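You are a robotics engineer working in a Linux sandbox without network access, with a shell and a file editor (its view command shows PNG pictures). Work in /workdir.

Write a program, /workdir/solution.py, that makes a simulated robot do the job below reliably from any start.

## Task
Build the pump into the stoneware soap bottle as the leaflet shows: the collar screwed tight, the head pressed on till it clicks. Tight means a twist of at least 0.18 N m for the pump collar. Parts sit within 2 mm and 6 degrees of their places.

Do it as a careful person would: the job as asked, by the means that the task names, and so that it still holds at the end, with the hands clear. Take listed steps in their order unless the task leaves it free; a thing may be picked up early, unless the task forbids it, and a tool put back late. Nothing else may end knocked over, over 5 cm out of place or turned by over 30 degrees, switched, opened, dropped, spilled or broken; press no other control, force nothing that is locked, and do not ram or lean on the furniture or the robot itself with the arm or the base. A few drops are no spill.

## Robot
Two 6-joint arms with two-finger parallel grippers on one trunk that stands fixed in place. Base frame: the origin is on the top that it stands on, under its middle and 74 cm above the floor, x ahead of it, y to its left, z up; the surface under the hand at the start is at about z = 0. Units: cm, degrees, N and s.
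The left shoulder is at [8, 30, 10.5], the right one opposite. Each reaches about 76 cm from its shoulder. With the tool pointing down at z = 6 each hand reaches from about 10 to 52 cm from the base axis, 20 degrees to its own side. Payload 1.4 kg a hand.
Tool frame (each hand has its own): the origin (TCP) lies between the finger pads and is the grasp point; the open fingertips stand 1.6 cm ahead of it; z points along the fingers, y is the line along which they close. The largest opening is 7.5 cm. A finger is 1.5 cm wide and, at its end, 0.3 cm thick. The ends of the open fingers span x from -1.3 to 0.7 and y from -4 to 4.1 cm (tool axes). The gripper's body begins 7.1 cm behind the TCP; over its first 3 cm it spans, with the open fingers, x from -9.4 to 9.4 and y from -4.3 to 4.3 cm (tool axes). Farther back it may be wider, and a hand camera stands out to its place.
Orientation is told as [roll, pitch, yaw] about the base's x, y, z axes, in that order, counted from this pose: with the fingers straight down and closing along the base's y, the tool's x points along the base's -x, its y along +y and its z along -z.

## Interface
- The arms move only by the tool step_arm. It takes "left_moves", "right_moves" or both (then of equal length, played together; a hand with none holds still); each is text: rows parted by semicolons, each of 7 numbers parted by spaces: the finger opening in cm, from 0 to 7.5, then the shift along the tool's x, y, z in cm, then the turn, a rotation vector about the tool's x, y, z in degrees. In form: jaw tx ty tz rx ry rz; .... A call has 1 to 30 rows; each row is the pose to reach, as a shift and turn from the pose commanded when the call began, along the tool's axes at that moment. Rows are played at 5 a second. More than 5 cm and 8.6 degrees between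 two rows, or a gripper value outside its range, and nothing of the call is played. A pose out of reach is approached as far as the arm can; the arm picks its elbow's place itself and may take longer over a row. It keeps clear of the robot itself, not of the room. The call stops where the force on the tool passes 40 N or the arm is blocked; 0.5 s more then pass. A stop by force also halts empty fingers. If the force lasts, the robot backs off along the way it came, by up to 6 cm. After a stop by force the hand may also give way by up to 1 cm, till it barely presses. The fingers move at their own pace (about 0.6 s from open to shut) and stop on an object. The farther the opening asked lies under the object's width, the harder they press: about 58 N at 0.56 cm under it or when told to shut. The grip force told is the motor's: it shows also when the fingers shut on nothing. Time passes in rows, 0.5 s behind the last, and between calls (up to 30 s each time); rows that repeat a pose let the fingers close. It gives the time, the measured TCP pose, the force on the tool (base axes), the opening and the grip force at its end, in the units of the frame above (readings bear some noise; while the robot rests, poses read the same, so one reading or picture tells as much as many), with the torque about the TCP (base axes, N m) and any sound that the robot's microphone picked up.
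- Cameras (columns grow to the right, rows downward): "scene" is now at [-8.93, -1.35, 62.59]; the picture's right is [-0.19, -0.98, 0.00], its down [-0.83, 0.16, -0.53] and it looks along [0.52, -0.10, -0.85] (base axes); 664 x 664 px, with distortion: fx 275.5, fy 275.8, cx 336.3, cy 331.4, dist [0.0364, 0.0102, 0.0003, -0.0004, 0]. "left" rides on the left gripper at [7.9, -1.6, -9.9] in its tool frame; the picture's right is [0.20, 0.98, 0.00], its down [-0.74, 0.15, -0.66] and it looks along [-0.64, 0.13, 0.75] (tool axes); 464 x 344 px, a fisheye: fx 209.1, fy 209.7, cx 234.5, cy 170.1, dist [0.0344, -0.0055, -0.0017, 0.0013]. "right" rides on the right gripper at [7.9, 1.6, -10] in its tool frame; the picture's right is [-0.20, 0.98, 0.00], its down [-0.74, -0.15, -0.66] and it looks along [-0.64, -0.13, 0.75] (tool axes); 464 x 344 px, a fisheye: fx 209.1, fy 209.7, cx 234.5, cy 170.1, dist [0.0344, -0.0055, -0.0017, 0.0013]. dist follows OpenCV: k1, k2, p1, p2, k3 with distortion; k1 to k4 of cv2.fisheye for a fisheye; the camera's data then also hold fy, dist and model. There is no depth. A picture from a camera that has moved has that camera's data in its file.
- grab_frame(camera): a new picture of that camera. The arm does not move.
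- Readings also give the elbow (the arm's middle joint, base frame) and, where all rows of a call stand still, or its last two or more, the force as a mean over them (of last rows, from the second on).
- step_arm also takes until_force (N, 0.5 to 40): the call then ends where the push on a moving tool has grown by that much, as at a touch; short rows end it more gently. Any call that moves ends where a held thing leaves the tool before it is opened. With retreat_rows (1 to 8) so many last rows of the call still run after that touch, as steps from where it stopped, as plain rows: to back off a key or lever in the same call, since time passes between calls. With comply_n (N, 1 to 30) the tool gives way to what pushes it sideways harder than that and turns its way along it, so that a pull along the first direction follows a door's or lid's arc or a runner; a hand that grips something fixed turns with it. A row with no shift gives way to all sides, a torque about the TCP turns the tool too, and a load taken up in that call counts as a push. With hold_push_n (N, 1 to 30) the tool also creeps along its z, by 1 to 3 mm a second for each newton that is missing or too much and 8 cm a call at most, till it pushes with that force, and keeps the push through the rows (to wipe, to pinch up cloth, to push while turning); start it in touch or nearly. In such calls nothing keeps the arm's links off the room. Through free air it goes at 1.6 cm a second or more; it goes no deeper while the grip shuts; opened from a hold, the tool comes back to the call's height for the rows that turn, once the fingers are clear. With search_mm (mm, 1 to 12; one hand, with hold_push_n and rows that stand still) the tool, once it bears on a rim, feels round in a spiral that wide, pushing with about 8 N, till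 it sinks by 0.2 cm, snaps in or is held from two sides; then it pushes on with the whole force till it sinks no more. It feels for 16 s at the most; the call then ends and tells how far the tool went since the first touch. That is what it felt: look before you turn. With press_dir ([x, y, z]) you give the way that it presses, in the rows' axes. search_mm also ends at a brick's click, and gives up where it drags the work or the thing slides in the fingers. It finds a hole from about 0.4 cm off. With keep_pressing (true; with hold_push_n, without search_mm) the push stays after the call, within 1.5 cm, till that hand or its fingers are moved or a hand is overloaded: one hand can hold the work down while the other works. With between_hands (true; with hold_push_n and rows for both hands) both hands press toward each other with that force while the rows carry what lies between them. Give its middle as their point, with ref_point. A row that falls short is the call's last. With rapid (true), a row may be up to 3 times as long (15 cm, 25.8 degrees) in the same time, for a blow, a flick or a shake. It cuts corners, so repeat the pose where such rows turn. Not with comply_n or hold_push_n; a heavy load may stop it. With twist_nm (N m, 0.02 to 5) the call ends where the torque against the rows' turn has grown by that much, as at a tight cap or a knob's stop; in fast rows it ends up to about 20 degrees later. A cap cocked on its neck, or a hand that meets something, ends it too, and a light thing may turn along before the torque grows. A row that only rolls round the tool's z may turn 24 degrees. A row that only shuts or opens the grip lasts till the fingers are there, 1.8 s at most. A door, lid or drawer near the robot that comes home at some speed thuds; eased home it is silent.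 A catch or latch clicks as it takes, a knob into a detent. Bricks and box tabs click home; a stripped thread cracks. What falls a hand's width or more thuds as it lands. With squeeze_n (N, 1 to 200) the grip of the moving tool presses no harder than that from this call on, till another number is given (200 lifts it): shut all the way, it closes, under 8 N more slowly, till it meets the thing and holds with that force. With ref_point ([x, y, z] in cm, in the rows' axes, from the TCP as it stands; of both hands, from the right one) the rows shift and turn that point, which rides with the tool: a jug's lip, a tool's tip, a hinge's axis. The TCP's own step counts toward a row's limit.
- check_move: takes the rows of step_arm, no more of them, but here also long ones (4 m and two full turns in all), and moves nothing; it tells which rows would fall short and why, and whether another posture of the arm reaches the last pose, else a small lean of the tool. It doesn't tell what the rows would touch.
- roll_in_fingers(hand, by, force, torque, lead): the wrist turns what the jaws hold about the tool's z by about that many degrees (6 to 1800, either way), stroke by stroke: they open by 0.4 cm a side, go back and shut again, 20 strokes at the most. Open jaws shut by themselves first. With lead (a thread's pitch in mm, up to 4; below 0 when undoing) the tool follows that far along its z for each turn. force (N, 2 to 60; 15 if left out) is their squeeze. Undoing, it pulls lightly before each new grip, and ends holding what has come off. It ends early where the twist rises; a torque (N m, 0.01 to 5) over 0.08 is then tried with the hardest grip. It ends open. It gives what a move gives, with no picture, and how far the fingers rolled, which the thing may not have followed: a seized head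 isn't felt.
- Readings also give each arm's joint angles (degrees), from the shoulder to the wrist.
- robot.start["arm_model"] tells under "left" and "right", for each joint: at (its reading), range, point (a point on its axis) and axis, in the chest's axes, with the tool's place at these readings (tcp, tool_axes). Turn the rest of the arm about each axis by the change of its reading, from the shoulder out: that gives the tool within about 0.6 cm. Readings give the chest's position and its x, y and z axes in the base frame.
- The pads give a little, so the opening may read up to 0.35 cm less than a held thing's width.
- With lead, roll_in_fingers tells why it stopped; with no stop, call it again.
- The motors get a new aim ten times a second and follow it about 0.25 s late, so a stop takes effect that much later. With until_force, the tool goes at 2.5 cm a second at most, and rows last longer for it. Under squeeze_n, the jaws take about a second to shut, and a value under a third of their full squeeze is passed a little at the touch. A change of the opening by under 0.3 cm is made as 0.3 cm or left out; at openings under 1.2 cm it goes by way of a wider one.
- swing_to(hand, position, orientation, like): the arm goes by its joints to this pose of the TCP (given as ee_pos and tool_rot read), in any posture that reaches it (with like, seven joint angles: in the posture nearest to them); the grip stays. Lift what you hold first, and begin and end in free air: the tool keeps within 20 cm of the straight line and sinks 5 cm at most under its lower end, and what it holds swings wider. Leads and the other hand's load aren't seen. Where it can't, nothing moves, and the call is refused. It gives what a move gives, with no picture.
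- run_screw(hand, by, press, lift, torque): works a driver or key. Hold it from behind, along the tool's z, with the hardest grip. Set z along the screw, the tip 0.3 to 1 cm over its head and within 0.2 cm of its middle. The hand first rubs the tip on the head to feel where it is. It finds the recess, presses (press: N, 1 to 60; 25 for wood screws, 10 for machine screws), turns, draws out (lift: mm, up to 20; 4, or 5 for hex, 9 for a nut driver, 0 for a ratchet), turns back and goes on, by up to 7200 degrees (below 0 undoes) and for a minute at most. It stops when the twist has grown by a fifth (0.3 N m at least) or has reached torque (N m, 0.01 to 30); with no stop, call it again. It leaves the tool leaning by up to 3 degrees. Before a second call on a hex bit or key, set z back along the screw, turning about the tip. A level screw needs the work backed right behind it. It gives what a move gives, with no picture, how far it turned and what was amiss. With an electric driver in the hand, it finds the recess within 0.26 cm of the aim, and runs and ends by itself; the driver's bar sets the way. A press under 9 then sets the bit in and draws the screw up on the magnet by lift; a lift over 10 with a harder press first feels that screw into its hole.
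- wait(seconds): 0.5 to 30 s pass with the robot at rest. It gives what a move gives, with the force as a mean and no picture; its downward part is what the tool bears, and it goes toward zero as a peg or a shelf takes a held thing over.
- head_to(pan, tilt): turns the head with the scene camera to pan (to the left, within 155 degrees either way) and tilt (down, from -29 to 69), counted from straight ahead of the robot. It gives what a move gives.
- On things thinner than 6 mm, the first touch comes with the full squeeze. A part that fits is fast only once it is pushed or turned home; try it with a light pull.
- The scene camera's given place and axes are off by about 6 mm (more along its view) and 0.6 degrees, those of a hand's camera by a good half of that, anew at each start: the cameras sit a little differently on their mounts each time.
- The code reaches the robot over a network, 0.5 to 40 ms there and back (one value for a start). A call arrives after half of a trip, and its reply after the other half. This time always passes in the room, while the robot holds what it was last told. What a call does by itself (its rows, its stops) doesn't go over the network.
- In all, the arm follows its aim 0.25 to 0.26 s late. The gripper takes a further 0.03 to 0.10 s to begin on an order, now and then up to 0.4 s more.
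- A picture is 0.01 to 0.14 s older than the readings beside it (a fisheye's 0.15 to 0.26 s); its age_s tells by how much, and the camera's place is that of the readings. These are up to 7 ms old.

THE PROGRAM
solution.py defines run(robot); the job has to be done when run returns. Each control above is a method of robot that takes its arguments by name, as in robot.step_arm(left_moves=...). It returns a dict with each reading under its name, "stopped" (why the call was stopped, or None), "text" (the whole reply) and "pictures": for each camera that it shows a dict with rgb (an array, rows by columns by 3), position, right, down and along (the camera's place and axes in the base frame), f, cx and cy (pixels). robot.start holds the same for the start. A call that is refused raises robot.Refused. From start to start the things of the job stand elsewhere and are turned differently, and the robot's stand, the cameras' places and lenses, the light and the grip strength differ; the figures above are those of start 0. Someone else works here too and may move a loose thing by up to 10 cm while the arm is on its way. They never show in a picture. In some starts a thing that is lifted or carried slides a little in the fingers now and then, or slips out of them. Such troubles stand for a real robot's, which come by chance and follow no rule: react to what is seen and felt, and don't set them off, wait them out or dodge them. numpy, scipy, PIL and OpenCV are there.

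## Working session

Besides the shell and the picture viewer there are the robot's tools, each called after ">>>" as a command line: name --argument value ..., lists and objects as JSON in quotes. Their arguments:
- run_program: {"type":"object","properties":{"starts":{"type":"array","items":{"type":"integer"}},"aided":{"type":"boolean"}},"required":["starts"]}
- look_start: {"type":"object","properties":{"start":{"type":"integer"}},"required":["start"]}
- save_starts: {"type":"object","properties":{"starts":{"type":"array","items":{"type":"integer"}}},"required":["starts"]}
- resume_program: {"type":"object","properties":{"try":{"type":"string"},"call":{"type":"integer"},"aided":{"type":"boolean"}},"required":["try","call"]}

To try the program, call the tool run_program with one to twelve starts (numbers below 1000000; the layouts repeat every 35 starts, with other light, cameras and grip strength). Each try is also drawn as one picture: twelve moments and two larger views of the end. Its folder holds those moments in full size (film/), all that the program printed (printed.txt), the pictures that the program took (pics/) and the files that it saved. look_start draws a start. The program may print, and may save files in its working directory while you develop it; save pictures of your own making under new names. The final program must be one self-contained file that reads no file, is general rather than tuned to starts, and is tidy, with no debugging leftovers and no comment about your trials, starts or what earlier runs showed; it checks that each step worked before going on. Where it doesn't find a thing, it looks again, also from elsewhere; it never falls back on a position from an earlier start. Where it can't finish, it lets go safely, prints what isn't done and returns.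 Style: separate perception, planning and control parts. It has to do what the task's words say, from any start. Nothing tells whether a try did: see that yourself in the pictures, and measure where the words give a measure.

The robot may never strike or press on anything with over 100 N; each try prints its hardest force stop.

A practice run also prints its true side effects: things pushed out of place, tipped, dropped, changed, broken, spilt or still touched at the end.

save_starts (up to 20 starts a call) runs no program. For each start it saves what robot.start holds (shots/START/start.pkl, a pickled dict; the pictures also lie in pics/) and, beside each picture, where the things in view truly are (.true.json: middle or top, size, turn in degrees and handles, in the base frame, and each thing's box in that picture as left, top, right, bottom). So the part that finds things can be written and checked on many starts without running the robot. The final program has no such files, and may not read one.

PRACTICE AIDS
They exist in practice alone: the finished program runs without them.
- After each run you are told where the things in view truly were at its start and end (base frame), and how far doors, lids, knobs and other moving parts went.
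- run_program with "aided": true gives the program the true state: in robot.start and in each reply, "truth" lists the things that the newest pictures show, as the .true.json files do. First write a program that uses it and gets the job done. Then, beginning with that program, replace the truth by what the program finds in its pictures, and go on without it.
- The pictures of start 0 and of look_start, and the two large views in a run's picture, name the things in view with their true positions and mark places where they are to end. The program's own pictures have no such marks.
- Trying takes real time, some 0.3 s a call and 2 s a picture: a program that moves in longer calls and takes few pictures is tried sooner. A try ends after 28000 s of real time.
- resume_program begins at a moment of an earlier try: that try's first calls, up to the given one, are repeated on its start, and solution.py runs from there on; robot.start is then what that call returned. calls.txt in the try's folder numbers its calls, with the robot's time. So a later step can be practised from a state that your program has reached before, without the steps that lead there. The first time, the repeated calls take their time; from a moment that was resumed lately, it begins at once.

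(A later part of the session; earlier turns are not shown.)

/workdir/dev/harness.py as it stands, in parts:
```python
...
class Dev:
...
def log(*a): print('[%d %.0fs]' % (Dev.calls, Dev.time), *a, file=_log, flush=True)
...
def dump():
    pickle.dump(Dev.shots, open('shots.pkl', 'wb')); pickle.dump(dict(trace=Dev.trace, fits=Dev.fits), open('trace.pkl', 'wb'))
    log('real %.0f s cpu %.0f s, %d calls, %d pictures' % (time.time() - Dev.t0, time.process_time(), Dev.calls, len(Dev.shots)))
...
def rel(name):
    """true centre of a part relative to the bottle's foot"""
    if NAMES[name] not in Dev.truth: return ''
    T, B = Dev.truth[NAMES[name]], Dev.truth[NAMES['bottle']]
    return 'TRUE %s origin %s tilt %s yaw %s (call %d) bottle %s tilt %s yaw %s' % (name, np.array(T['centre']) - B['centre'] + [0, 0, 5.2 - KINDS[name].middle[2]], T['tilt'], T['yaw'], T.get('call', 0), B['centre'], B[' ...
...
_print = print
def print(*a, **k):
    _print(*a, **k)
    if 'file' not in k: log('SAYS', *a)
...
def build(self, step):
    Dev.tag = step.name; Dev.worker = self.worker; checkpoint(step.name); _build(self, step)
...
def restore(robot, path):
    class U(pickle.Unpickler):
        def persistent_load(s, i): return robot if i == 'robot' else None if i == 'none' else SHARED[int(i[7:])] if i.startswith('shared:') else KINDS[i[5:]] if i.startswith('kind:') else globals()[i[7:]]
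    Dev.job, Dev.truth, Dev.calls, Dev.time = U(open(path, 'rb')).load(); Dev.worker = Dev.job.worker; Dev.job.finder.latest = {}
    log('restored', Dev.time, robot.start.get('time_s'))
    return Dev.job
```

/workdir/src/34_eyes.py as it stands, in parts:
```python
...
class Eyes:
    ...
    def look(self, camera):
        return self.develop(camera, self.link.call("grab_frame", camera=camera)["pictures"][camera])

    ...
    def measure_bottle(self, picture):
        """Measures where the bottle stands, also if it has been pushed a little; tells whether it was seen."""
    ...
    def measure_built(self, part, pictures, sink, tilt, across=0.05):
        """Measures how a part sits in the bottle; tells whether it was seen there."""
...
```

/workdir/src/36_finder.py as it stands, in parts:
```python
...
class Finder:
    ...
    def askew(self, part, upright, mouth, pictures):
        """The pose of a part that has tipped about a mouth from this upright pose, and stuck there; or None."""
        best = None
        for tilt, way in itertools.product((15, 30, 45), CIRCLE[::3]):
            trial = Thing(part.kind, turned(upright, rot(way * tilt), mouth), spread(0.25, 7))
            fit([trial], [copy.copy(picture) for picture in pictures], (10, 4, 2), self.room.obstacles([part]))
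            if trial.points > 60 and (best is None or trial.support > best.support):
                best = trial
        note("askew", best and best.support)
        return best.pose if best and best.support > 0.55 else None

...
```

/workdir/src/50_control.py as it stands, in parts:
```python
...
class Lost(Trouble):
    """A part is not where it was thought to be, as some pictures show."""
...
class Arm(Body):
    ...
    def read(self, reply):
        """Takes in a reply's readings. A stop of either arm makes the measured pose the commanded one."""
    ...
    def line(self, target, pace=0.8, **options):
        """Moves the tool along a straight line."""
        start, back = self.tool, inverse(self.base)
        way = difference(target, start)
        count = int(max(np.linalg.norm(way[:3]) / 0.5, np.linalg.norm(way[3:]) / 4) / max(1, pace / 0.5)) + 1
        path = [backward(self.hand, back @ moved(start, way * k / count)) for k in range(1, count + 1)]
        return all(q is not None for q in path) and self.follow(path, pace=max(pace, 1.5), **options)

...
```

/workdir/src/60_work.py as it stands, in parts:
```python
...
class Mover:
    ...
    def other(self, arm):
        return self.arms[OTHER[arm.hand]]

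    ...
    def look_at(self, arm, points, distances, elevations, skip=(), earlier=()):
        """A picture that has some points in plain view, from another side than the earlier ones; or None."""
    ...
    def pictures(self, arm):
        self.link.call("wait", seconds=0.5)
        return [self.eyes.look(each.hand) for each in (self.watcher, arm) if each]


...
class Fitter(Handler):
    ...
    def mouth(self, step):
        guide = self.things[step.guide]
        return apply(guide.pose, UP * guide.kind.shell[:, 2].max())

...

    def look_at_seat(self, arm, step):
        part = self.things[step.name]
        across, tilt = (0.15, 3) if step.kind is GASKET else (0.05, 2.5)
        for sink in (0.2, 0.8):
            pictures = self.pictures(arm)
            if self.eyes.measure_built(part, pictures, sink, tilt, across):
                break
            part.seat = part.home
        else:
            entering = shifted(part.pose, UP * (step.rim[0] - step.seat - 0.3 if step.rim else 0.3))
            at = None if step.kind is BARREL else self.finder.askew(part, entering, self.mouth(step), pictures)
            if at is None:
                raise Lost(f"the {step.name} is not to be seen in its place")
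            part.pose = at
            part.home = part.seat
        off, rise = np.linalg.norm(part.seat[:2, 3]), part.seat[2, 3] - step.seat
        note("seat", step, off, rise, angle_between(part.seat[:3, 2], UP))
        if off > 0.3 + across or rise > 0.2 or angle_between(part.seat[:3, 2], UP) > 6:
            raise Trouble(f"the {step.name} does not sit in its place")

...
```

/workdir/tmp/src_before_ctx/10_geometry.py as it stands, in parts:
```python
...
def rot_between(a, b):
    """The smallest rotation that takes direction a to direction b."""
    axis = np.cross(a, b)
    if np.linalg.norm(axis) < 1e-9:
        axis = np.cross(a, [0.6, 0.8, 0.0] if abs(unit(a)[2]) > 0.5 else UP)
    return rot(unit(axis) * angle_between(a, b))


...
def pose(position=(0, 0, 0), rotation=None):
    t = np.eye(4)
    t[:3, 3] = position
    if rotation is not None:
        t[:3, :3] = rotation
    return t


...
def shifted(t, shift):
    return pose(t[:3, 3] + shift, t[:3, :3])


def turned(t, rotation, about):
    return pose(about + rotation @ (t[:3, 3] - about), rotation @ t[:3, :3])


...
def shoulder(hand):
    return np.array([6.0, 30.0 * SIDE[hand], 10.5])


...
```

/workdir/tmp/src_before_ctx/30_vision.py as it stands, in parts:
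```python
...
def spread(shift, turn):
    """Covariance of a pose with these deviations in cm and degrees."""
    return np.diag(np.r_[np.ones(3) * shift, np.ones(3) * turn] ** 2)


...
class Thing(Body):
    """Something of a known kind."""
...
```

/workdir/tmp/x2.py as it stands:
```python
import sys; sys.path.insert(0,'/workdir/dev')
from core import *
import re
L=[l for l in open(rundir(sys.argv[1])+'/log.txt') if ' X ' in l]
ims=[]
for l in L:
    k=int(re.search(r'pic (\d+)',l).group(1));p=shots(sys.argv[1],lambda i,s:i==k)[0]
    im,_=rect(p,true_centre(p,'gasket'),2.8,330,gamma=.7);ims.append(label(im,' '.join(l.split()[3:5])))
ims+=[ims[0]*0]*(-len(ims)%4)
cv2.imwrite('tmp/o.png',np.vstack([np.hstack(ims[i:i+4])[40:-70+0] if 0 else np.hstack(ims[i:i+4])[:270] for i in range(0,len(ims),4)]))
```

>>> resume_program --try "025_start14" --call 67 --aided true

```text
start 14: the program ran to its end; ended at 122 s after 12 calls; force stops 0; side effects: none; picture: runs/030_start14/film.png
truly, at the start (base frame, cm): stoneware bottle middle [41.0, 12.0, 6.4], turned 63.0 degrees; neck gasket middle [28.2, 15.5, 2.3], turned -93.0 degrees; pump barrel middle [40.8, -4.2, 2.2], turned -149.0 degrees; pump spring middle [20.1, 0.3, 2.3], turned -94.0 degrees; pump piston middle [28.1, 7.2, 3.0], turned -170.0 degrees; pump collar middle [45.1, -6.7, 2.7], turned -72.0 degrees; pump head middle [20.7, -11.2, 2.3], turned -35.0 degrees; blue work board middle [33.3, 7.8, 2.4], turned -93.0 degrees; soap pump leaflet middle [64.7, 0.9, 13.3], turned -85.0 degrees; salts carton middle [54.5, 65.5, 1.0], turned -175.0 degrees
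truly, at the end (base frame, cm): stoneware bottle middle [41.0, 12.0, 6.4], turned 63.0 degrees; neck gasket middle [40.9, 12.2, 11.8], turned 140.0 degrees; pump barrel middle [40.8, -4.2, 2.2], turned -149.0 degrees; valve ball middle [26.9, 0.0, 2.9], turned -93.0 degrees; pump spring middle [20.1, 0.3, 2.3], turned -94.0 degrees; pump piston middle [28.1, 7.2, 3.0], turned -170.0 degrees; pump collar middle [45.1, -6.7, 2.7], turned -72.0 degrees; pump head middle [20.7, -11.2, 2.3], turned -35.0 degrees; blue work board middle [33.3, 7.8, 2.4], turned -93.0 degrees; soap pump leaflet middle [64.7, 0.9, 13.3], turned -85.0 degrees
open 2.93 gap 2.91 f 0.3 [-0.1, 0.2, 5.4] 0 140.0
open 3.24 gap 3.18 f 0.1 [-0.1, 0.2, 5.4] 0 140.0
open 3.55 gap 3.60 f 0.0 [-0.1, 0.2, 5.4] 0 140.0
open 3.90 gap 3.90 f 0.1 [-0.1, 0.2, 5.4] 0 140.0
```

```bash
cd /workdir; cat > solution.py <<'E'
def show(robot, tag):
    r = robot.grab_frame(camera="right")
    robot.grab_frame(camera="left")
    T = {t['name']: t for t in r['truth']}
    g, b = T['neck gasket'], T['stoneware bottle']
    print(tag, [round(x - y, 2) for x, y in zip(g['centre'], b['centre'])], g['tilt'], g['yaw'])
def run(robot):
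    r = robot.step_arm(left_moves=";".join(["2.62 0 0 0 0 0 0"] * 3))
    print(r['left_tool_rot'], r['left_finger_gap'], r['left_grasp_force'])
    show(robot, 'same')
    r = robot.step_arm(left_moves=";".join(["2.62 0 0 0.2 0 0 0"] * 3))
    print(r['left_ee_pos'], r['left_finger_gap'], r['left_grasp_force'])
    show(robot, 'lower')
    r = robot.step_arm(left_moves=";".join(["2.62 0 0 0.4 0 0 0"] * 3))
    print(r['left_ee_pos'], r['left_finger_gap'], r['left_grasp_force'])
    show(robot, 'lower')
    r = robot.step_arm(left_moves=";".join(["3.9 0 0 0 0 0 0"] * 3))
    show(robot, 'open')
E
```

```text
(no output)
```

>>> resume_program --try "025_start14" --call 67 --aided true

```text
start 14: the program ran to its end; ended at 122 s after 12 calls; force stops 0; side effects: none; picture: runs/031_start14/film.png
truly, at the start (base frame, cm): stoneware bottle middle [41.0, 12.0, 6.4], turned 63.0 degrees; neck gasket middle [28.2, 15.5, 2.3], turned -93.0 degrees; pump barrel middle [40.8, -4.2, 2.2], turned -149.0 degrees; pump spring middle [20.1, 0.3, 2.3], turned -94.0 degrees; pump piston middle [28.1, 7.2, 3.0], turned -170.0 degrees; pump collar middle [45.1, -6.7, 2.7], turned -72.0 degrees; pump head middle [20.7, -11.2, 2.3], turned -35.0 degrees; blue work board middle [33.3, 7.8, 2.4], turned -93.0 degrees; soap pump leaflet middle [64.7, 0.9, 13.3], turned -85.0 degrees; salts carton middle [54.5, 65.5, 1.0], turned -175.0 degrees
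truly, at the end (base frame, cm): stoneware bottle middle [41.2, 12.1, 6.5], turned 63.0 degrees; neck gasket middle [41.3, 12.0, 11.9], turned 153.0 degrees; pump barrel middle [40.8, -4.2, 2.2], turned -149.0 degrees; valve ball middle [26.9, 0.0, 2.9], turned -93.0 degrees; pump spring middle [20.1, 0.3, 2.3], turned -94.0 degrees; pump piston middle [28.1, 7.2, 3.0], turned -170.0 degrees; pump collar middle [45.1, -6.7, 2.7], turned -72.0 degrees; pump head middle [20.7, -11.2, 2.3], turned -35.0 degrees; blue work board middle [33.3, 7.8, 2.4], turned -93.0 degrees; soap pump leaflet middle [64.7, 0.9, 13.3], turned -85.0 degrees
[0.2, -16.5, -61.5] 2.88 5.5
same [0.0, -0.1, 5.7] 1 155.0
[40.72, 11.85, 13.33] 2.88 5.3
lower [0.0, -0.1, 5.6] 1 155.0
[40.71, 11.87, 13.29] 2.88 5.3
lower [0.0, -0.1, 5.6] 0 155.0
open [0.1, -0.1, 5.4] 2 153.0
```

```bash
cd /workdir; cat dev/x2.py; cat tmp/st.py; cat tmp/ed.py; sed -n 95,175p src/36_finder.py
```

```text
RESUME = '/workdir/runs/021_start19/state_36.pkl'
def run(robot):
    try:
        job = restore(robot, RESUME); W = job.worker; step = STEPS[0]; Dev.tag = 'x'
        arm = W.take(step); W.sight(arm, True); W.set_down(arm)
        thing = W.things['gasket']
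        for lean, squeeze, depth in ((0, 4, 0.3), (15, 4, 0.3), (0, 10, 0.5), (-20, 4, 0.3), (53, 10, 0.3)):
            W.examine(thing)
            pinch = step.pinches[1]
            opts = []
            for hand in SIDE:
                for spin in range(0, 360, 15):
                    tool = thing.pose @ pinch.hold(spin, lean)
                    s = W.grasps.strain(hand, [tool, shifted(tool, UP * 2.5)], 4.2, [thing], 0.1)
                    if s < np.inf: opts.append((s, hand, spin))
            if not opts: log('no option', lean); continue
            s, hand, spin = min(opts); arm = W.arms[hand]; other = W.other(arm); hold = pinch.hold(spin, lean)
            tool = thing.pose @ hold
            figs = [arm.figure(W.posture(arm, shifted(tool, UP * z)), 4.2) for z in (0, 3)]
            W.park(other)
            arm.fingers(4.2, 200); W.travel(arm, W.posture(arm, shifted(tool, UP * 2.5)))
            spots = W.planner.lookouts(other.hand, thing.position, (11, 18), (15, 35), 1.5, 30, 4000, figs)
            if spots:
                W.travel(other, max(spots, key=lambda sp: abs(unit(sp[1] - thing.position) @ tool[:3, 0]) + .3 * abs(unit(sp[1] - thing.position) @ tool[:3, 1]) - np.linalg.norm(sp[1] - thing.position) / 15)[0])
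            W.finder.refine(thing, W.eyes.look(hand)); tool = thing.pose @ hold
            def snap(what):
                W.eyes.look(other.hand); W.eyes.look(hand)
                log('X', lean, what, 'pic', len(Dev.shots) - 2, 'gap', arm.gap, 'corners z', apply(arm.tool, PAD_CORNERS)[:, 2] - BOARD_TOP, 'F', arm.force, 'lag', arm.lag, Dev.truth['neck gasket']['centre'], Dev.truth['neck gasket']['tilt'], Dev.truth['neck gasket']['size'])
            arm.line(shifted(tool, UP * 0.35)); arm.settle(tool, PAD, W.GRIP_GAUGE); snap('settled')
            arm.dip(depth); snap('dipped'); arm.relax()
            arm.fingers(0, squeeze, 8); snap('shut')
            arm.line(shifted(arm.tool, UP * 0.5)); snap('lifted')
            arm.dip(0.4); arm.fingers(4.2, 200, 4); arm.line(shifted(arm.tool, UP * 4))
    except Exception:
        log(traceback.format_exc()); _print(traceback.format_exc()[-700:])
    finally: dump()
import sys,pickle,glob,os
os.makedirs('/tmp/w',exist_ok=True);os.chdir('/tmp/w')
for f in sorted(glob.glob('/workdir/src/*.py'))+['/workdir/dev/harness.py']: exec(compile(open(f).read(),f,'exec'))
class R: start={}
def load(run,call):
    return restore(R,'/workdir/runs/%s/state_%d.pkl'%(run,call))
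def fits(run): return pickle.load(open('/workdir/runs/%s/trace.pkl'%run,'rb'))['fits']
def sub(f,a,b):
    f='/workdir/src/'+f
    s=open(f).read(); assert s.count(a)==1,(f,a,s.count(a)); open(f,'w').write(s.replace(a,b))
        size = 2 * int(0.7 / self.cell) + 1
        round_it = cv2.dilate(inside.reshape(2 * self.half + 1, -1), np.ones((size, size))).ravel() - inside
        found, missing = np.maximum(self.evidence, 0), np.maximum(-self.evidence, 0)
        return self.weight * np.array([inside @ found, inside @ missing + round_it @ found, inside.sum()])


def local_median(values, mask, width):
    """The median of the masked values round each cell of a map; where there are none, the median of all."""
    levels = np.linspace(*np.percentile(values[mask], [0.5, 99.5]), 17)
    step = levels[1] - levels[0] + 1e-6
    above = np.clip((values[..., None] - levels) / step + 0.5, 0, 1).astype(np.float32) - 0.5
    votes = cv2.GaussianBlur(above * mask[..., None], (0, 0), width) + 0.03 * above[mask].mean(0)
    crossing = np.clip(votes[..., :-1] / (votes[..., :-1] - votes[..., 1:] + 1e-9), 0, 1)
    return levels[0] + step * crossing.sum(-1)


class Backdrop:
    """The bare board and table as one picture shows them, under its uneven light."""

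    LOW, HIGH, SPACING = np.array([-28.0, -38.0]), np.array([24.0, 38.0]), 0.8

    def __init__(self, room, picture, fallback):
        self.room, self.picture = room, picture
        self.points = self.grid(room, self.SPACING, 0)
        self.tones = tone(picture.sample(picture.project(self.points)))
        self.usual = [np.median(self.tones[mask], 0) if mask.sum() > 100 or fallback is None else fallback.usual[i]
                      for i, mask in enumerate(self._bare())]
        gain = np.clip(TABLE_TONE[0] / (self.usual[1] - self.usual[0])[0], 0.7, 1.6)
        self.gain, self.lights = np.array([gain, gain, 1]), {}

    @classmethod
    def grid(cls, room, spacing, height):
        """Points so high over the board and the table round it."""
        axes = [np.arange(low, high, spacing) for low, high in zip(cls.LOW, cls.HIGH)]
        points = apply(room.board.pose, np.stack(np.meshgrid(*axes, [0], indexing="ij"), -1)[:, :, 0])
        points[..., 2] = room.floor(points) + height
        return points

    def behind(self, points, skip=None):
        """What lies behind points in the picture: is it board, is it table, is it known at all, and where."""
        room, eye, back = self.room, self.picture.eye, inverse(self.room.board.pose)
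        rays = points - eye
        hits = [eye + rays * ((z - eye[2]) / np.minimum(rays[:, 2:], -1e-3)) for z in (BOARD_TOP, 0)]
        top, foot = ((np.abs(apply(back, hit)[:, :2]) - BOARD_HALF).max(1) for hit in hits)
        pixel = np.linalg.norm(rays, axis=1) / self.picture.focal[0]
        hit = np.where(top[:, None] < 0, *hits)
        known = self.picture.sees(points, margin=0.015) & (apply(inverse(room.leaflet), hit)[:, 0] < -pixel)
        known &= (np.hypot(hit[:, 0], hit[:, 1]) > 7.5) & (hit[:, 0] > 0) & (np.abs(hit[:, 1]) < 48)
        known &= (hit[:, 0] > 11) | (np.abs(hit[:, 1]) < 18.5)
        for thing in room.obstacles() + self.picture.bottles:
            if thing.kind is not skip and not isinstance(thing.carrier, Arm):
                known[known] = ~thing.hides(eye, hit[known], 0.1 + np.median(pixel))
        return top < -0.3 - pixel, np.minimum(top, foot) > 0.15 + pixel, known, apply(back, hit)[:, :2]

    def _bare(self):
        """The cells of the grid that show the board, and those that show the table."""
        *surfaces, known, _ = self.behind(self.points.reshape(-1, 3))
        known &= np.linalg.norm(self.points - self.picture.eye, axis=-1).ravel() < 2.3 * self.picture.eye[2]
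        return [(known & surface).reshape(self.points.shape[:2]) for surface in surfaces]

    def light(self, places, width):
        """How board and table differ from their usual tone within about width of these places."""
        if width not in self.lights:
            self.lights[width] = [
                np.stack([local_median(self.tones[..., k] - usual[k], mask, width / self.SPACING) for k in range(3)], -1)
                if mask.sum() > 100 else 0 * self.tones for mask, usual in zip(self._bare(), self.usual)]
        cells = np.clip((places - self.LOW) / self.SPACING, 0, np.array(self.tones.shape[:2]) - 1).round().astype(int)
        return [light[cells[:, 0], cells[:, 1]] * self.gain for light in self.lights[width]]

    def tones_at(self, points):
        return (tone(self.picture.sample(self.picture.project(points))) - self.usual[0]) * self.gain

    def evidence(self, points, kind):
        """For each point: 1 where the picture has a kind's colour, -1 where it shows bare board or table, else 0."""
        tones, table = self.tones_at(points), (self.usual[1] - self.usual[0]) * self.gain
        on_board, on_table, known, places = self.behind(points, kind)
        lights = self.light(places, 2 + kind.radius * (0.6 if kind is BOTTLE else 0.25))
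        bare = sum(there * (likelihood(tones - usual - light, lit) + 0.1 * likelihood(tones - usual, lit)
                            + 0.2 * likelihood(tones - usual - light / 2, shaded))
                   for there, usual, light, (lit, shaded)
                   in zip((~on_table, ~on_board), (0, table), lights, (BOARD_COLOURS, TABLE_COLOURS)))
```

```bash
cd /workdir; cat src/40_planning.py; sed -n 60,253p src/30_vision.py
```

```text
# ======================================================================================
# PLANNING 1: what is in the way, routes round it, and places to look from
# ======================================================================================


class Room:
    """All that is known to stand on the table."""

    FLOOR_ALLOWANCE = 0.3  # the fingers may come this much nearer to what things rest on

    def __init__(self, board):
        self.board = board
        self.fixtures = [Thing(kind, board.pose @ pose([*at, BOARD_TOP]), spread(0, 0)) for kind, at in FIXTURES]
        self.things = {}
        self.built, self.steadied = ["bottle"], None
        self.leaflet = board.pose @ pose([17.5, 0, 0], rot_y(20))

    def expect_on_peg(self, kind):
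        self.things[kind.name] = Thing(kind, pose(apply(self.board.pose, PEG_SEATS[kind])))

    def obstacles(self, skip=()):
        return [thing for thing in (*self.fixtures, *self.things.values()) if thing not in skip]

    def floor(self, points):
        """Height of the board or the table under these points."""
        return BOARD_TOP * (np.abs(apply(inverse(self.board.pose), points)[..., :2]) < BOARD_HALF).all(-1)

    def clearance(self, spheres, skip=()):
        centres, radii = spheres[:, :3], spheres[:, 3]
        gaps = np.minimum(centres[:, 2], self.board.distance(centres)) + self.FLOOR_ALLOWANCE
        gaps = np.minimum(gaps, -apply(inverse(self.leaflet), centres)[:, 0])
        gaps = np.minimum(gaps, np.hypot(centres[:, 0], centres[:, 1]) - 5.5)
        gaps = np.minimum(gaps, np.maximum(47 - np.abs(centres[:, 1]), centres[:, 2] - 28))
        foot = np.hypot(centres[:, 0] - 6, np.abs(centres[:, 1]) - 30)
        gaps = np.minimum(gaps, np.maximum(foot - 7.5, centres[:, 2] - 15))
        least = (gaps - radii).min()
        for thing in self.obstacles(skip):
            middle = apply(thing.pose, thing.kind.middle)
            near = np.linalg.norm(centres - middle, axis=1) - radii - thing.kind.radius < min(least, 4)
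            if near.any():
                least = min(least, (thing.distance(centres[near]) - radii[near]).min())
        return min(least, 4)


def spheres_apart(a, b):
    return (cdist(a[:, :3], b[:, :3]) - a[:, 3:] - b[:, 3]).min()


class Planner:
    """Finds postures and routes. Joint angles here are true ones, not readings."""

    def __init__(self, room, arms):
        self.room, self.arms = room, arms
        self.random = np.random.default_rng(0)

    def margin(self, hand, q):
        """Degrees to the nearest end of a joint's range."""
        return -99.0 if q is None else joint_margin(q - self.arms[hand].calibration.values[12:18])

    def joints(self, hand, tool, margin=2.0):
        q = backward(hand, inverse(self.arms[hand].base) @ tool)
        return q if self.margin(hand, q) >= margin else None

    def clearance(self, hand, q, gap=None, skip=(), others=None, loaded=True):
        """The least distance of an arm from anything; others are figures in place of the other arm."""
        arm = self.arms[hand]
        figure = arm.figure(q, gap, loaded)
        least = min(self.room.clearance(figure.spheres, (arm.held, *skip)),
                    spheres_apart(figure.spheres[:-len(figure.links)], figure.upper_arm[:-1]))
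        for other in [self.arms[OTHER[hand]].standing] if others is None else others:
            if least > 0:
                least = min(least, spheres_apart(figure.spheres, np.vstack([other.spheres, other.upper_arm])) - 0.8)
        return least

    def crowding(self, hand, q):
        """A cost for coming near anything with more than the fingertips."""
        arm = self.arms[hand]
        spheres = Figure(hand, arm.base, q, 3).spheres
        return max(0, 1.8 - self.room.clearance(spheres[spheres[:, 3] > 0.7], [arm.held]))

    def route(self, hand, goal, need=2.0):
        """Joint angles to pass on the way to goal, or None. Near its ends a route may be as tight as they are."""
        start = self.arms[hand].angles

        def lowest(q):
            spheres = self.arms[hand].figure(q).spheres
            return (spheres[:, 2] - spheres[:, 3]).min()

        ends = np.array([start, goal])
        tight = np.array([min(self.clearance(hand, end), need) - 0.25 for end in ends])
        low = np.array([lowest(end) - 0.5 for end in ends])

        def roomy(q):
            away = sweep(q - ends)
            return (lowest(q) >= min(3.2 * need, *(low + 0.12 * away))
                    and self.clearance(hand, q) >= min(need, *(tight + 0.06 * away)))

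        def open_way(a, b):
            shares = np.linspace(0, 1, int(sweep(b - a) / 2.0) + 3)[1:-1]
            return all(roomy(a + share * (b - a)) for share in self.random.permutation(shares))

        if open_way(start, goal):
            return [goal]
        trees = [[start]], [[goal]]
        for attempt in range(400):
            share = np.clip(self.random.uniform(-0.3, 1.3), 0, 1)
            scatter = self.random.uniform(0.2, 1) * min(28, 7 + attempt / 5)
            via = start + (goal - start) * share + scatter * (self.random.normal(size=6) - [0, 0.8, 0.8, 0, 0, 0])
            if self.margin(hand, via) < 3 or not roomy(via):
                continue
            ways = []
            for tree in trees:
                near = [tree[0], *sorted(tree[1:], key=lambda way: np.abs(way[-1] - via).sum())[:2]]
                way = next((way + [via] for way in near if open_way(way[-1], via)), None)
                if way:
                    tree.append(way)
                    ways.append(way)
            if len(ways) == 2:
                return ways[0][1:] + ways[1][-2::-1]
        return None

    def _posture_looking(self, hand, eye, target):
        """A random posture with the camera at eye and the target in the free part of its picture."""
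        mount = self.arms[hand].calibration.mount
        ray = mount[:3, :3] @ rot_y(self.random.uniform(-28, 28)) @ rot_x(self.random.uniform(8, 28)) @ UP
        sight = unit(target - eye)
        turn = rot(sight * self.random.uniform(-180, 180)) @ rot_between(ray, sight)
        return self.joints(hand, pose(eye - turn @ mount[:3, 3], turn), 4)

    def lookouts(self, hand, target, distances, elevations, need=1.5, count=25, tries=1500, avoid=None):
        """Up to count postures, each with its camera's place, that look at a target. They keep
        clear of the other arm: as it stands, or else in all the figures given."""
        found = []
        for _ in range(tries):
            way = rot_z(self.random.uniform(-180, 180)) @ rot_y(-self.random.uniform(*elevations))
            eye = target + way[:, 0] * self.random.uniform(*distances)
            q = self._posture_looking(hand, eye, target)
            if q is not None and q[2] > -48 and self.clearance(hand, q, others=avoid) >= need:
                found.append((q, eye))
                if len(found) == count:
                    break
        return found

    def view(self, hand, q, points, screens=()):
        """Which points the camera of a hand in this posture would show."""
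        figure = self.arms[hand].figure(q)
        camera = figure.tool @ self.arms[hand].calibration.mount
        rays = unit(apply(inverse(camera), points))
        seen = (np.abs(rays[:, 1]) < 0.66) & (rays[:, 2] > 0.55)
        for screen in (figure, *screens):
            seen &= ~screen.hides(camera[:3, 3], points)
        return seen

    def post(self, hand, mouth, tall, figures):
        """A posture from which a hand watches, from the side, how the other one (in these figures)
        brings a part that tall to the mouth; or None."""
        worker = self.arms[OTHER[hand]]
        ring = mouth + np.array([rot_z(turn)[:, 0] * 0.9 + UP * z for turn in range(0, 360, 45)
                                 for z in (-0.5, 0, 0.6, 0.6 * tall)])
        own = unit(((figures[-1].tool @ worker.calibration.mount)[:3, 3] - mouth) * [1, 1, 0])

        def worth(spot):
            q, eye = spot
            sight = unit(eye - mouth)
            return ((0.2 + abs(np.cross(own, sight)[2])) * (1 - sight[2] ** 2) / max(11, np.linalg.norm(eye - mouth))
                    * self.view(hand, q, ring, figures[-1:]).mean() ** 3 / (1 + sweep(q - self.arms[hand].angles) / 400))

        spots = self.lookouts(hand, mouth + UP * tall / 4, (9 + tall / 2, 15 + tall / 2), (10, 45), 2.2, 30, 2500, figures)
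        spots += self.lookouts(hand, mouth + UP * tall / 4, (15, 26), (10, 60), 2.2, 31 - len(spots), 1500, figures)
        return max(spots, key=worth)[0] if spots else None

    def rest(self, hand):
        return self.joints(hand, pose([27, 31 * SIDE[hand], 19], tool_axes(-12 * SIDE[hand], 22)), -10)
        if self.fisheye:
            r = np.hypot(p[..., 0], p[..., 1]) + 1e-9
            t = np.arctan2(r, p[..., 2])
            return p[..., :2] * (t * np.polyval([k[3], k[2], k[1], k[0], 1], t * t) / r)[..., None]
        x, y = np.moveaxis(p[..., :2] / np.maximum(p[..., 2:], 1e-3), -1, 0)
        r2 = x * x + y * y
        gain = np.polyval([k[4], k[1], k[0], 1], r2)
        return np.stack([x * gain + 2 * k[2] * x * y + k[3] * (r2 + 2 * x * x),
                         y * gain + 2 * k[3] * x * y + k[2] * (r2 + 2 * y * y)], -1)

    def project(self, points):
        return self._lens((points - self.eye) @ self.pose[:3, :3]) * self.focal + self.centre

    def covers(self, pixels, border=3):
        inside = ((pixels > border) & (pixels < np.array(self.rgb.shape[1::-1]) - 1 - border)).all(-1)
        if self.fisheye:
            inside &= np.linalg.norm(pixels - self.centre, axis=-1) < 231 - border
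        return inside

    def sees(self, points, margin=0.0):
        """Which points are in the picture and not behind the robot's arms, nor within margin (radians) of them."""
        seen = self.covers(self.project(points))
        for screen in self.screens:
            seen[seen] = ~screen.hides(self.eye, points[seen], margin)
        return seen

    def sample(self, pixels, image=None):
        image = self.rgb if image is None else image
        flat = np.clip(pixels, -9, 9999).reshape(-1, 2).astype(np.float32)
        rows = np.resize(flat, (len(flat) // 1024 + 1, 1024, 2)) if len(flat) else np.zeros((1, 1, 2), np.float32)
        values = cv2.remap(image, rows, None, cv2.INTER_LINEAR, borderMode=cv2.BORDER_REPLICATE)
        return values.reshape(-1, *image.shape[2:])[:len(flat)].reshape(pixels.shape[:-1] + image.shape[2:])

    def across(self, points, normals, offsets):
        """Colours along the normals of an outline, at these offsets in pixels: on three lines side by side."""
        start = self.project(points)
        size = np.linalg.norm(points - self.eye, axis=1, keepdims=True) / self.focal[0]
        out = self.project(points + normals * size) - start
        line = start[:, None] + offsets[:, None] * out[:, None]
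        side = unit(out[:, None, ::-1] * [1, -1])
        return np.array([self.sample(line + k * side) for k in (-1, 0, 1)])


class Thing(Body):
    """Something of a known kind."""

    def __init__(self, kind, at, cov=None):
        self.kind, self.pose = kind, np.array(at, float)
        self.cov = spread(0.5, 10) if cov is None else cov
        self.points = self.support = 0

    @property
    def axis(self):
        return self.pose[:3, 2]

    def distance(self, points):
        local = apply(inverse(self.pose), points)
        return np.min([solid.distance(local) for solid in self.kind.solids], axis=0)

    def hides(self, eye, points, swell=-0.025):
        """Which points lie behind this thing, grown by swell, as seen from eye."""
        rays = unit(eye - points)
        middle = apply(self.pose, self.kind.middle) - points
        ahead = (middle * rays).sum(-1)
        near = (np.linalg.norm(middle - ahead[..., None] * rays, axis=-1) < self.kind.radius + swell) \
            & (ahead > -self.kind.radius)
        points, rays = points[near], rays[near]
        way = np.maximum(ahead[near] - self.kind.radius, 0.12)
        inside = np.zeros(len(way), bool)
        for _ in range(16):
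            gap = self.distance(points + way[:, None] * rays)
            inside |= gap < swell
            way += np.maximum(gap, 0.1)
        near[near] = inside
        return near

    def outline(self, picture, others=(), spacing=2.0):
        """The visible points of the outline in a picture, and their normals."""
        step = spacing * np.linalg.norm(picture.eye - self.position) / picture.focal[0]
        eye = apply(inverse(self.pose), picture.eye)
        points, normals = map(np.vstack, zip(*[solid.outline(eye, step) for solid in self.kind.solids]))
        points, normals = apply(self.pose, points), normals @ self.pose[:3, :3].T
        probes = points + normals * 0.04
        seen = picture.sees(probes)
        for thing in (self, *others):
            seen[seen] = ~thing.hides(picture.eye, probes[seen])
        return points[seen], normals[seen]


class Edges:
    """The edges that a picture has near a thing's outline, and how clear they are (0 to 1).
    `rates` tells by how many pixels each point of the outline moves out as the bodies move."""

    def __init__(self, thing, picture, reach, bodies=(), screens=()):
        self.thing, self.reach = thing, reach
        self.points, normals = thing.outline(picture, screens)
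        offsets = np.arange(-reach - 2.5, reach + 2.6, 0.5)
        lines = picture.across(self.points, normals, offsets)
        self.colours, self.offsets = lines.mean(0), offsets[5:-5]
        tone = np.sqrt(self.colours + 10)
        slope = np.linalg.norm(tone[:, 2:] - tone[:, :-2], axis=2)
        peak = slope[:, 4:-4]
        self.clear = peak / (peak + thing.kind.contrast) * (peak >= np.maximum(slope[:, 3:-5], slope[:, 5:-3]))
        self.clear *= thing.kind.borders(self.colours[:, 1:-9], self.colours[:, 9:-1])
        slant = np.linalg.norm(np.sqrt(lines[2] + 10) - np.sqrt(lines[0] + 10), axis=2)[:, 5:-5] / 2
        self.clear /= 1 + (slant / (0.4 * peak + 0.08)) ** 4
        scale = picture.focal[0] / np.linalg.norm(self.points - picture.eye, axis=1, keepdims=True)
        moving = thing.carriers()
        self.rates = np.hstack([np.zeros((len(scale), 0))] + [
            np.hstack([normals, np.cross(self.points - body.position, normals) * RAD]) * scale
            * ((body in moving) - (body is picture)) for body in bodies])

    def nearest(self, guess, width):
        """For each point, how far out the best edge near the guess lies, and how clear it is."""
        best = (self.clear * np.exp(-0.4 * ((self.offsets - np.c_[guess]) / width) ** 2)).argmax(1)
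        rows = np.arange(len(best))
        change = np.diff(self.colours[rows[:, None], best[:, None] + np.arange(2, 9)], axis=1)
        weight = np.maximum((change * unit(change[:, 2] + change[:, 3])[:, None]).sum(2), 0) ** 2 + 1e-9
        return self.offsets[best] + weight @ np.arange(-1.25, 1.3, 0.5) / weight.sum(1), self.clear[rows, best]

    def likeliest(self, step, cov):
        """The shift of the whole outline, of those that cov allows round step, that meets most edges."""
        modes, sizes, _ = np.linalg.svd(self.rates @ np.linalg.cholesky(cov), full_matrices=False)
        pixels = np.minimum(sizes / np.sqrt(len(modes)), self.reach / 2)
        modes, pixels = (modes * np.sqrt(len(modes)) * pixels)[:, pixels > 0.2], pixels[pixels > 0.2]
        best, start = np.zeros((1, len(pixels))), self.rates @ step
        random, widest = np.random.default_rng(0), int(np.clip(150 * np.prod(1 + pixels), 200, 8000))
        for count, scatter, blur, keep in ((widest, 1.3, 1.4, 40), (60, 1.2, 1.0, 12), (60, 0.5, 0.8, 4), (60, 0.2, 0.7, 1)):
            scatter = scatter if count == widest else np.minimum(scatter / pixels, 0.5)
            tried = np.vstack([best, *(best + scatter * random.normal(size=(count, *best.shape)))])
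            table = np.pad(self.clear, ((0, 0), (6, 6)))
            table = np.max([np.roll(table, k, 1) * np.exp(-(k / blur) ** 2 / 8) for k in range(-5, 6)], axis=0)
            stride = 1 + len(modes) // (120 if count == widest else 300)
            rows = np.arange(0, len(modes), stride)
            cells = ((start[rows] + tried @ modes[rows].T + self.reach) * 2 + 6.5).astype(int)
            score = table[rows, np.clip(cells, 0, table.shape[1] - 1)].sum(1) * stride
            best = tried[np.argsort((tried ** 2).sum(1) - score)[:keep]]
        return start + modes @ best[0]


def weigh(clear, misses, width):
    return 1.5 * clear ** 2 / (1 + (misses / width) ** 2) ** 1.5


def search(outlines, information):
    """Matches outlines as wholes, one after the other, so that each narrows the search for the next."""
    pull, matches = np.zeros(len(information)), []
    for edges in outlines:
        cov = np.linalg.inv(information)
        guess = edges.likeliest(cov @ pull, cov)
        offsets, clear = edges.nearest(guess, 1.2)
        weighted = edges.rates.T * weigh(clear, offsets - guess, 1.0) / 4
        information, pull = information + weighted @ edges.rates, pull + weighted @ offsets
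        matches.append((offsets, clear))
    return matches, np.linalg.solve(information, pull)


def fit(things, pictures, reaches=(6, 3, 2, 2), others=()):
    """Moves things and cameras, each within its covariance, till outlines lie on edges.
    Each thing is told its `support`: the share of its outline that was found."""
    bodies = sorted([*things, *pictures], key=lambda body: len(body.carriers()))
    seats = [body.seat for body in bodies]
    prior = block_diag(*[np.linalg.inv(body.cov + 1e-10 * np.eye(6)) for body in bodies])
    for thing in things:
        thing.points = thing.support = 0
    for reach in reaches:
        outlines = [Edges(thing, picture, reach, bodies,
                          [other for other in (*things, *others) if other is not thing and other.kind.opaque])
                    for thing in things for picture in pictures]
        outlines = [edges for edges in outlines if len(edges.points)]
        if not outlines:
            return
        if reach > 3:
            (matches, step), widths = search(outlines, prior), [1.5, 1.2, 1.0, 1.0]
        else:
            matches, step = [edges.nearest(0, reach) for edges in outlines], np.zeros(len(prior))
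            widths = np.array([1.0, 0.6, 0.4, 0.3, 0.3]) * reach
        offsets, clear = np.hstack(matches)
        rates = np.vstack([edges.rates for edges in outlines])
        away = np.concatenate([difference(body.pose, body.pose @ inverse(body.seat) @ seat)
                               for body, seat in zip(bodies, seats)])
        for width in widths:
            weighted = rates.T * weigh(clear, offsets - rates @ step, width)
            information = weighted @ rates + prior
            step = np.linalg.solve(information, weighted @ offsets - prior @ away)
        for body, twist in zip(bodies, step.reshape(-1, 6)):
            body.pose = moved(body.pose, twist)
    cov = np.linalg.inv(information)
    for i, body in enumerate(bodies):
        body.cov = cov[6 * i:6 * i + 6, 6 * i:6 * i + 6]
    found = (np.abs(offsets - rates @ step) < 0.9) & (clear > 0.3)
    for thing in things:
        own = np.concatenate([np.full(len(edges.points), edges.thing is thing) for edges in outlines])
        thing.points, thing.support = own.sum(), found[own].sum() / (own.sum() + 3)
```

```bash
cd /workdir; cat > tmp/e.py <<'E'
import sys; sys.path.insert(0,'tmp'); from ed import sub
s=open('src/60_work.py').read()
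a=s.index("    def look_at_seat(self, arm, step):"); b=s.index("        off, rise = np.linalg.norm(part.seat[:2, 3])")
s=s[:a]+'''    def views_of_mouth(self, arm, step):
        """Sets of pictures of a part's seat: as the hands stand, then from other places close by."""
        yield self.pictures(arm)
        self.watcher, earlier = None, []
        for _ in range(2):
            for viewer in (self.other(arm), arm):
                earlier.append(self.look_at(viewer, self.mouth(step) + 1.5 * CIRCLE, (11, 16), (15, 50),
                                            self.things.values(), list(filter(None, earlier))))
            yield list(filter(None, earlier[-2:]))

    def find_at_mouth(self, part, step, pictures, across):
        """Measures a part in its seat, or else stuck askew at the mouth; tells whether it was found."""
        for sink in (0.2, 0.8):
            if self.eyes.measure_built(part, pictures, sink, 3, across):
                return True
            part.seat = part.home
        entering = shifted(part.pose, UP * (step.rim[0] - step.seat - 0.3 if step.rim else 0.3))
        at = None if step.kind is BARREL else self.finder.askew(part, entering, self.mouth(step), pictures)
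        if at is not None:
            part.pose = at
            part.home = part.seat
        return at is not None

    def look_at_seat(self, arm, step):
        part, across = self.things[step.name], 0.15 if step.kind is GASKET else 0.05
        if not any(self.find_at_mouth(part, step, pictures, across) for pictures in self.views_of_mouth(arm, step)):
            raise Lost(f"the {step.name} is not to be seen in its place")
'''+s[b:]
open('src/60_work.py','w').write(s)
sub('36_finder.py','''        """The pose of a part that has tipped about a mouth from this upright pose, and stuck there; or None."""
        best = None
        for tilt, way in itertools.product((15, 30, 45), CIRCLE[::3]):
            trial = Thing(part.kind, turned(upright, rot(way * tilt), mouth), spread(0.25, 7))
            fit(''','''        """The pose of a part that has tipped about a mouth from this upright pose, and stuck there; or None.
        A gasket may also hang on the rim, with its foot on the bottle's shoulder."""
        best = None
        guesses = [turned(upright, rot(way * tilt), mouth) for tilt, way in itertools.product((15, 30, 45), CIRCLE[::3])]
        if part.kind is GASKET:
            guesses += [pose(mouth + 1.1 * way - 0.26 * UP, rot_between(UP, UP + 2 * way)) for way in CIRCLE[::2]]
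        for guess in guesses:
            trial = Thing(part.kind, guess, spread(0.25, 7))
            fit(''')
E
python3 tmp/e.py; grep -n "^CIRCLE" src/*.py
cat > dev/x3.py <<'E'

RESUME = '/workdir/runs/025_start14/state_37.pkl'
def run(robot):
    try:
        job = restore(robot, RESUME); W = job.worker; step = STEPS[0]; Dev.tag = 'x'
        for arm in W.arms.values(): arm.command = None; arm.read(robot.start); arm.jaw = arm.gap
        left = W.arms['left']; left.pinch = step.pinch
        left.line(shifted(left.tool, UP * 3.5)); W.watcher = W.arms['right']
        W.eyes.measure_bottle(W.eyes.look('right'))
        put_in = W.put_in; first = [1]
        def fake(step, arm):
            if first: first.pop(); return left
            return put_in(step, arm)
        W.put_in = fake
        checkpoint_ = globals()['checkpoint']; globals()['checkpoint'] = lambda name: None
        job.build(step)
    except Exception:
        log(traceback.format_exc()); _print(traceback.format_exc()[-700:])
    finally: log('END', rel('gasket')); dump()
E
sh dev/build.sh dev/harness.py dev/x3.py
```

```text
src/10_geometry.py:57:CIRCLE = np.array([rot_z(turn)[:, 0] for turn in range(0, 360, 15)])
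```

>>> resume_program --try "025_start14" --call 68 --aided true

```text
start 14: the program ran to its end; ended at 187 s after 51 calls; force stops 0; side effects: none; picture: runs/032_start14/film.png
truly, at the start (base frame, cm): stoneware bottle middle [41.0, 12.0, 6.4], turned 63.0 degrees; neck gasket middle [28.2, 15.5, 2.3], turned -93.0 degrees; pump barrel middle [40.8, -4.2, 2.2], turned -149.0 degrees; pump spring middle [20.1, 0.3, 2.3], turned -94.0 degrees; pump piston middle [28.1, 7.2, 3.0], turned -170.0 degrees; pump collar middle [45.1, -6.7, 2.7], turned -72.0 degrees; pump head middle [20.7, -11.2, 2.3], turned -35.0 degrees; blue work board middle [33.3, 7.8, 2.4], turned -93.0 degrees; soap pump leaflet middle [64.7, 0.9, 13.3], turned -85.0 degrees; salts carton middle [54.5, 65.5, 1.0], turned -175.0 degrees
truly, at the end (base frame, cm): stoneware bottle middle [41.0, 12.0, 6.4], turned 63.0 degrees; neck gasket middle [41.0, 12.0, 11.8], turned 29.0 degrees; pump barrel middle [40.8, -4.2, 2.2], turned -149.0 degrees; pump spring middle [20.1, 0.3, 2.3], turned -94.0 degrees; pump piston middle [28.1, 7.2, 3.0], turned -170.0 degrees; pump collar middle [45.1, -6.7, 2.7], turned -72.0 degrees; pump head middle [20.7, -11.2, 2.3], turned -35.0 degrees; blue work board middle [33.3, 7.8, 2.4], turned -93.0 degrees; soap pump leaflet middle [64.7, 0.9, 13.3], turned -85.0 degrees
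the gasket does not sit in its place
```

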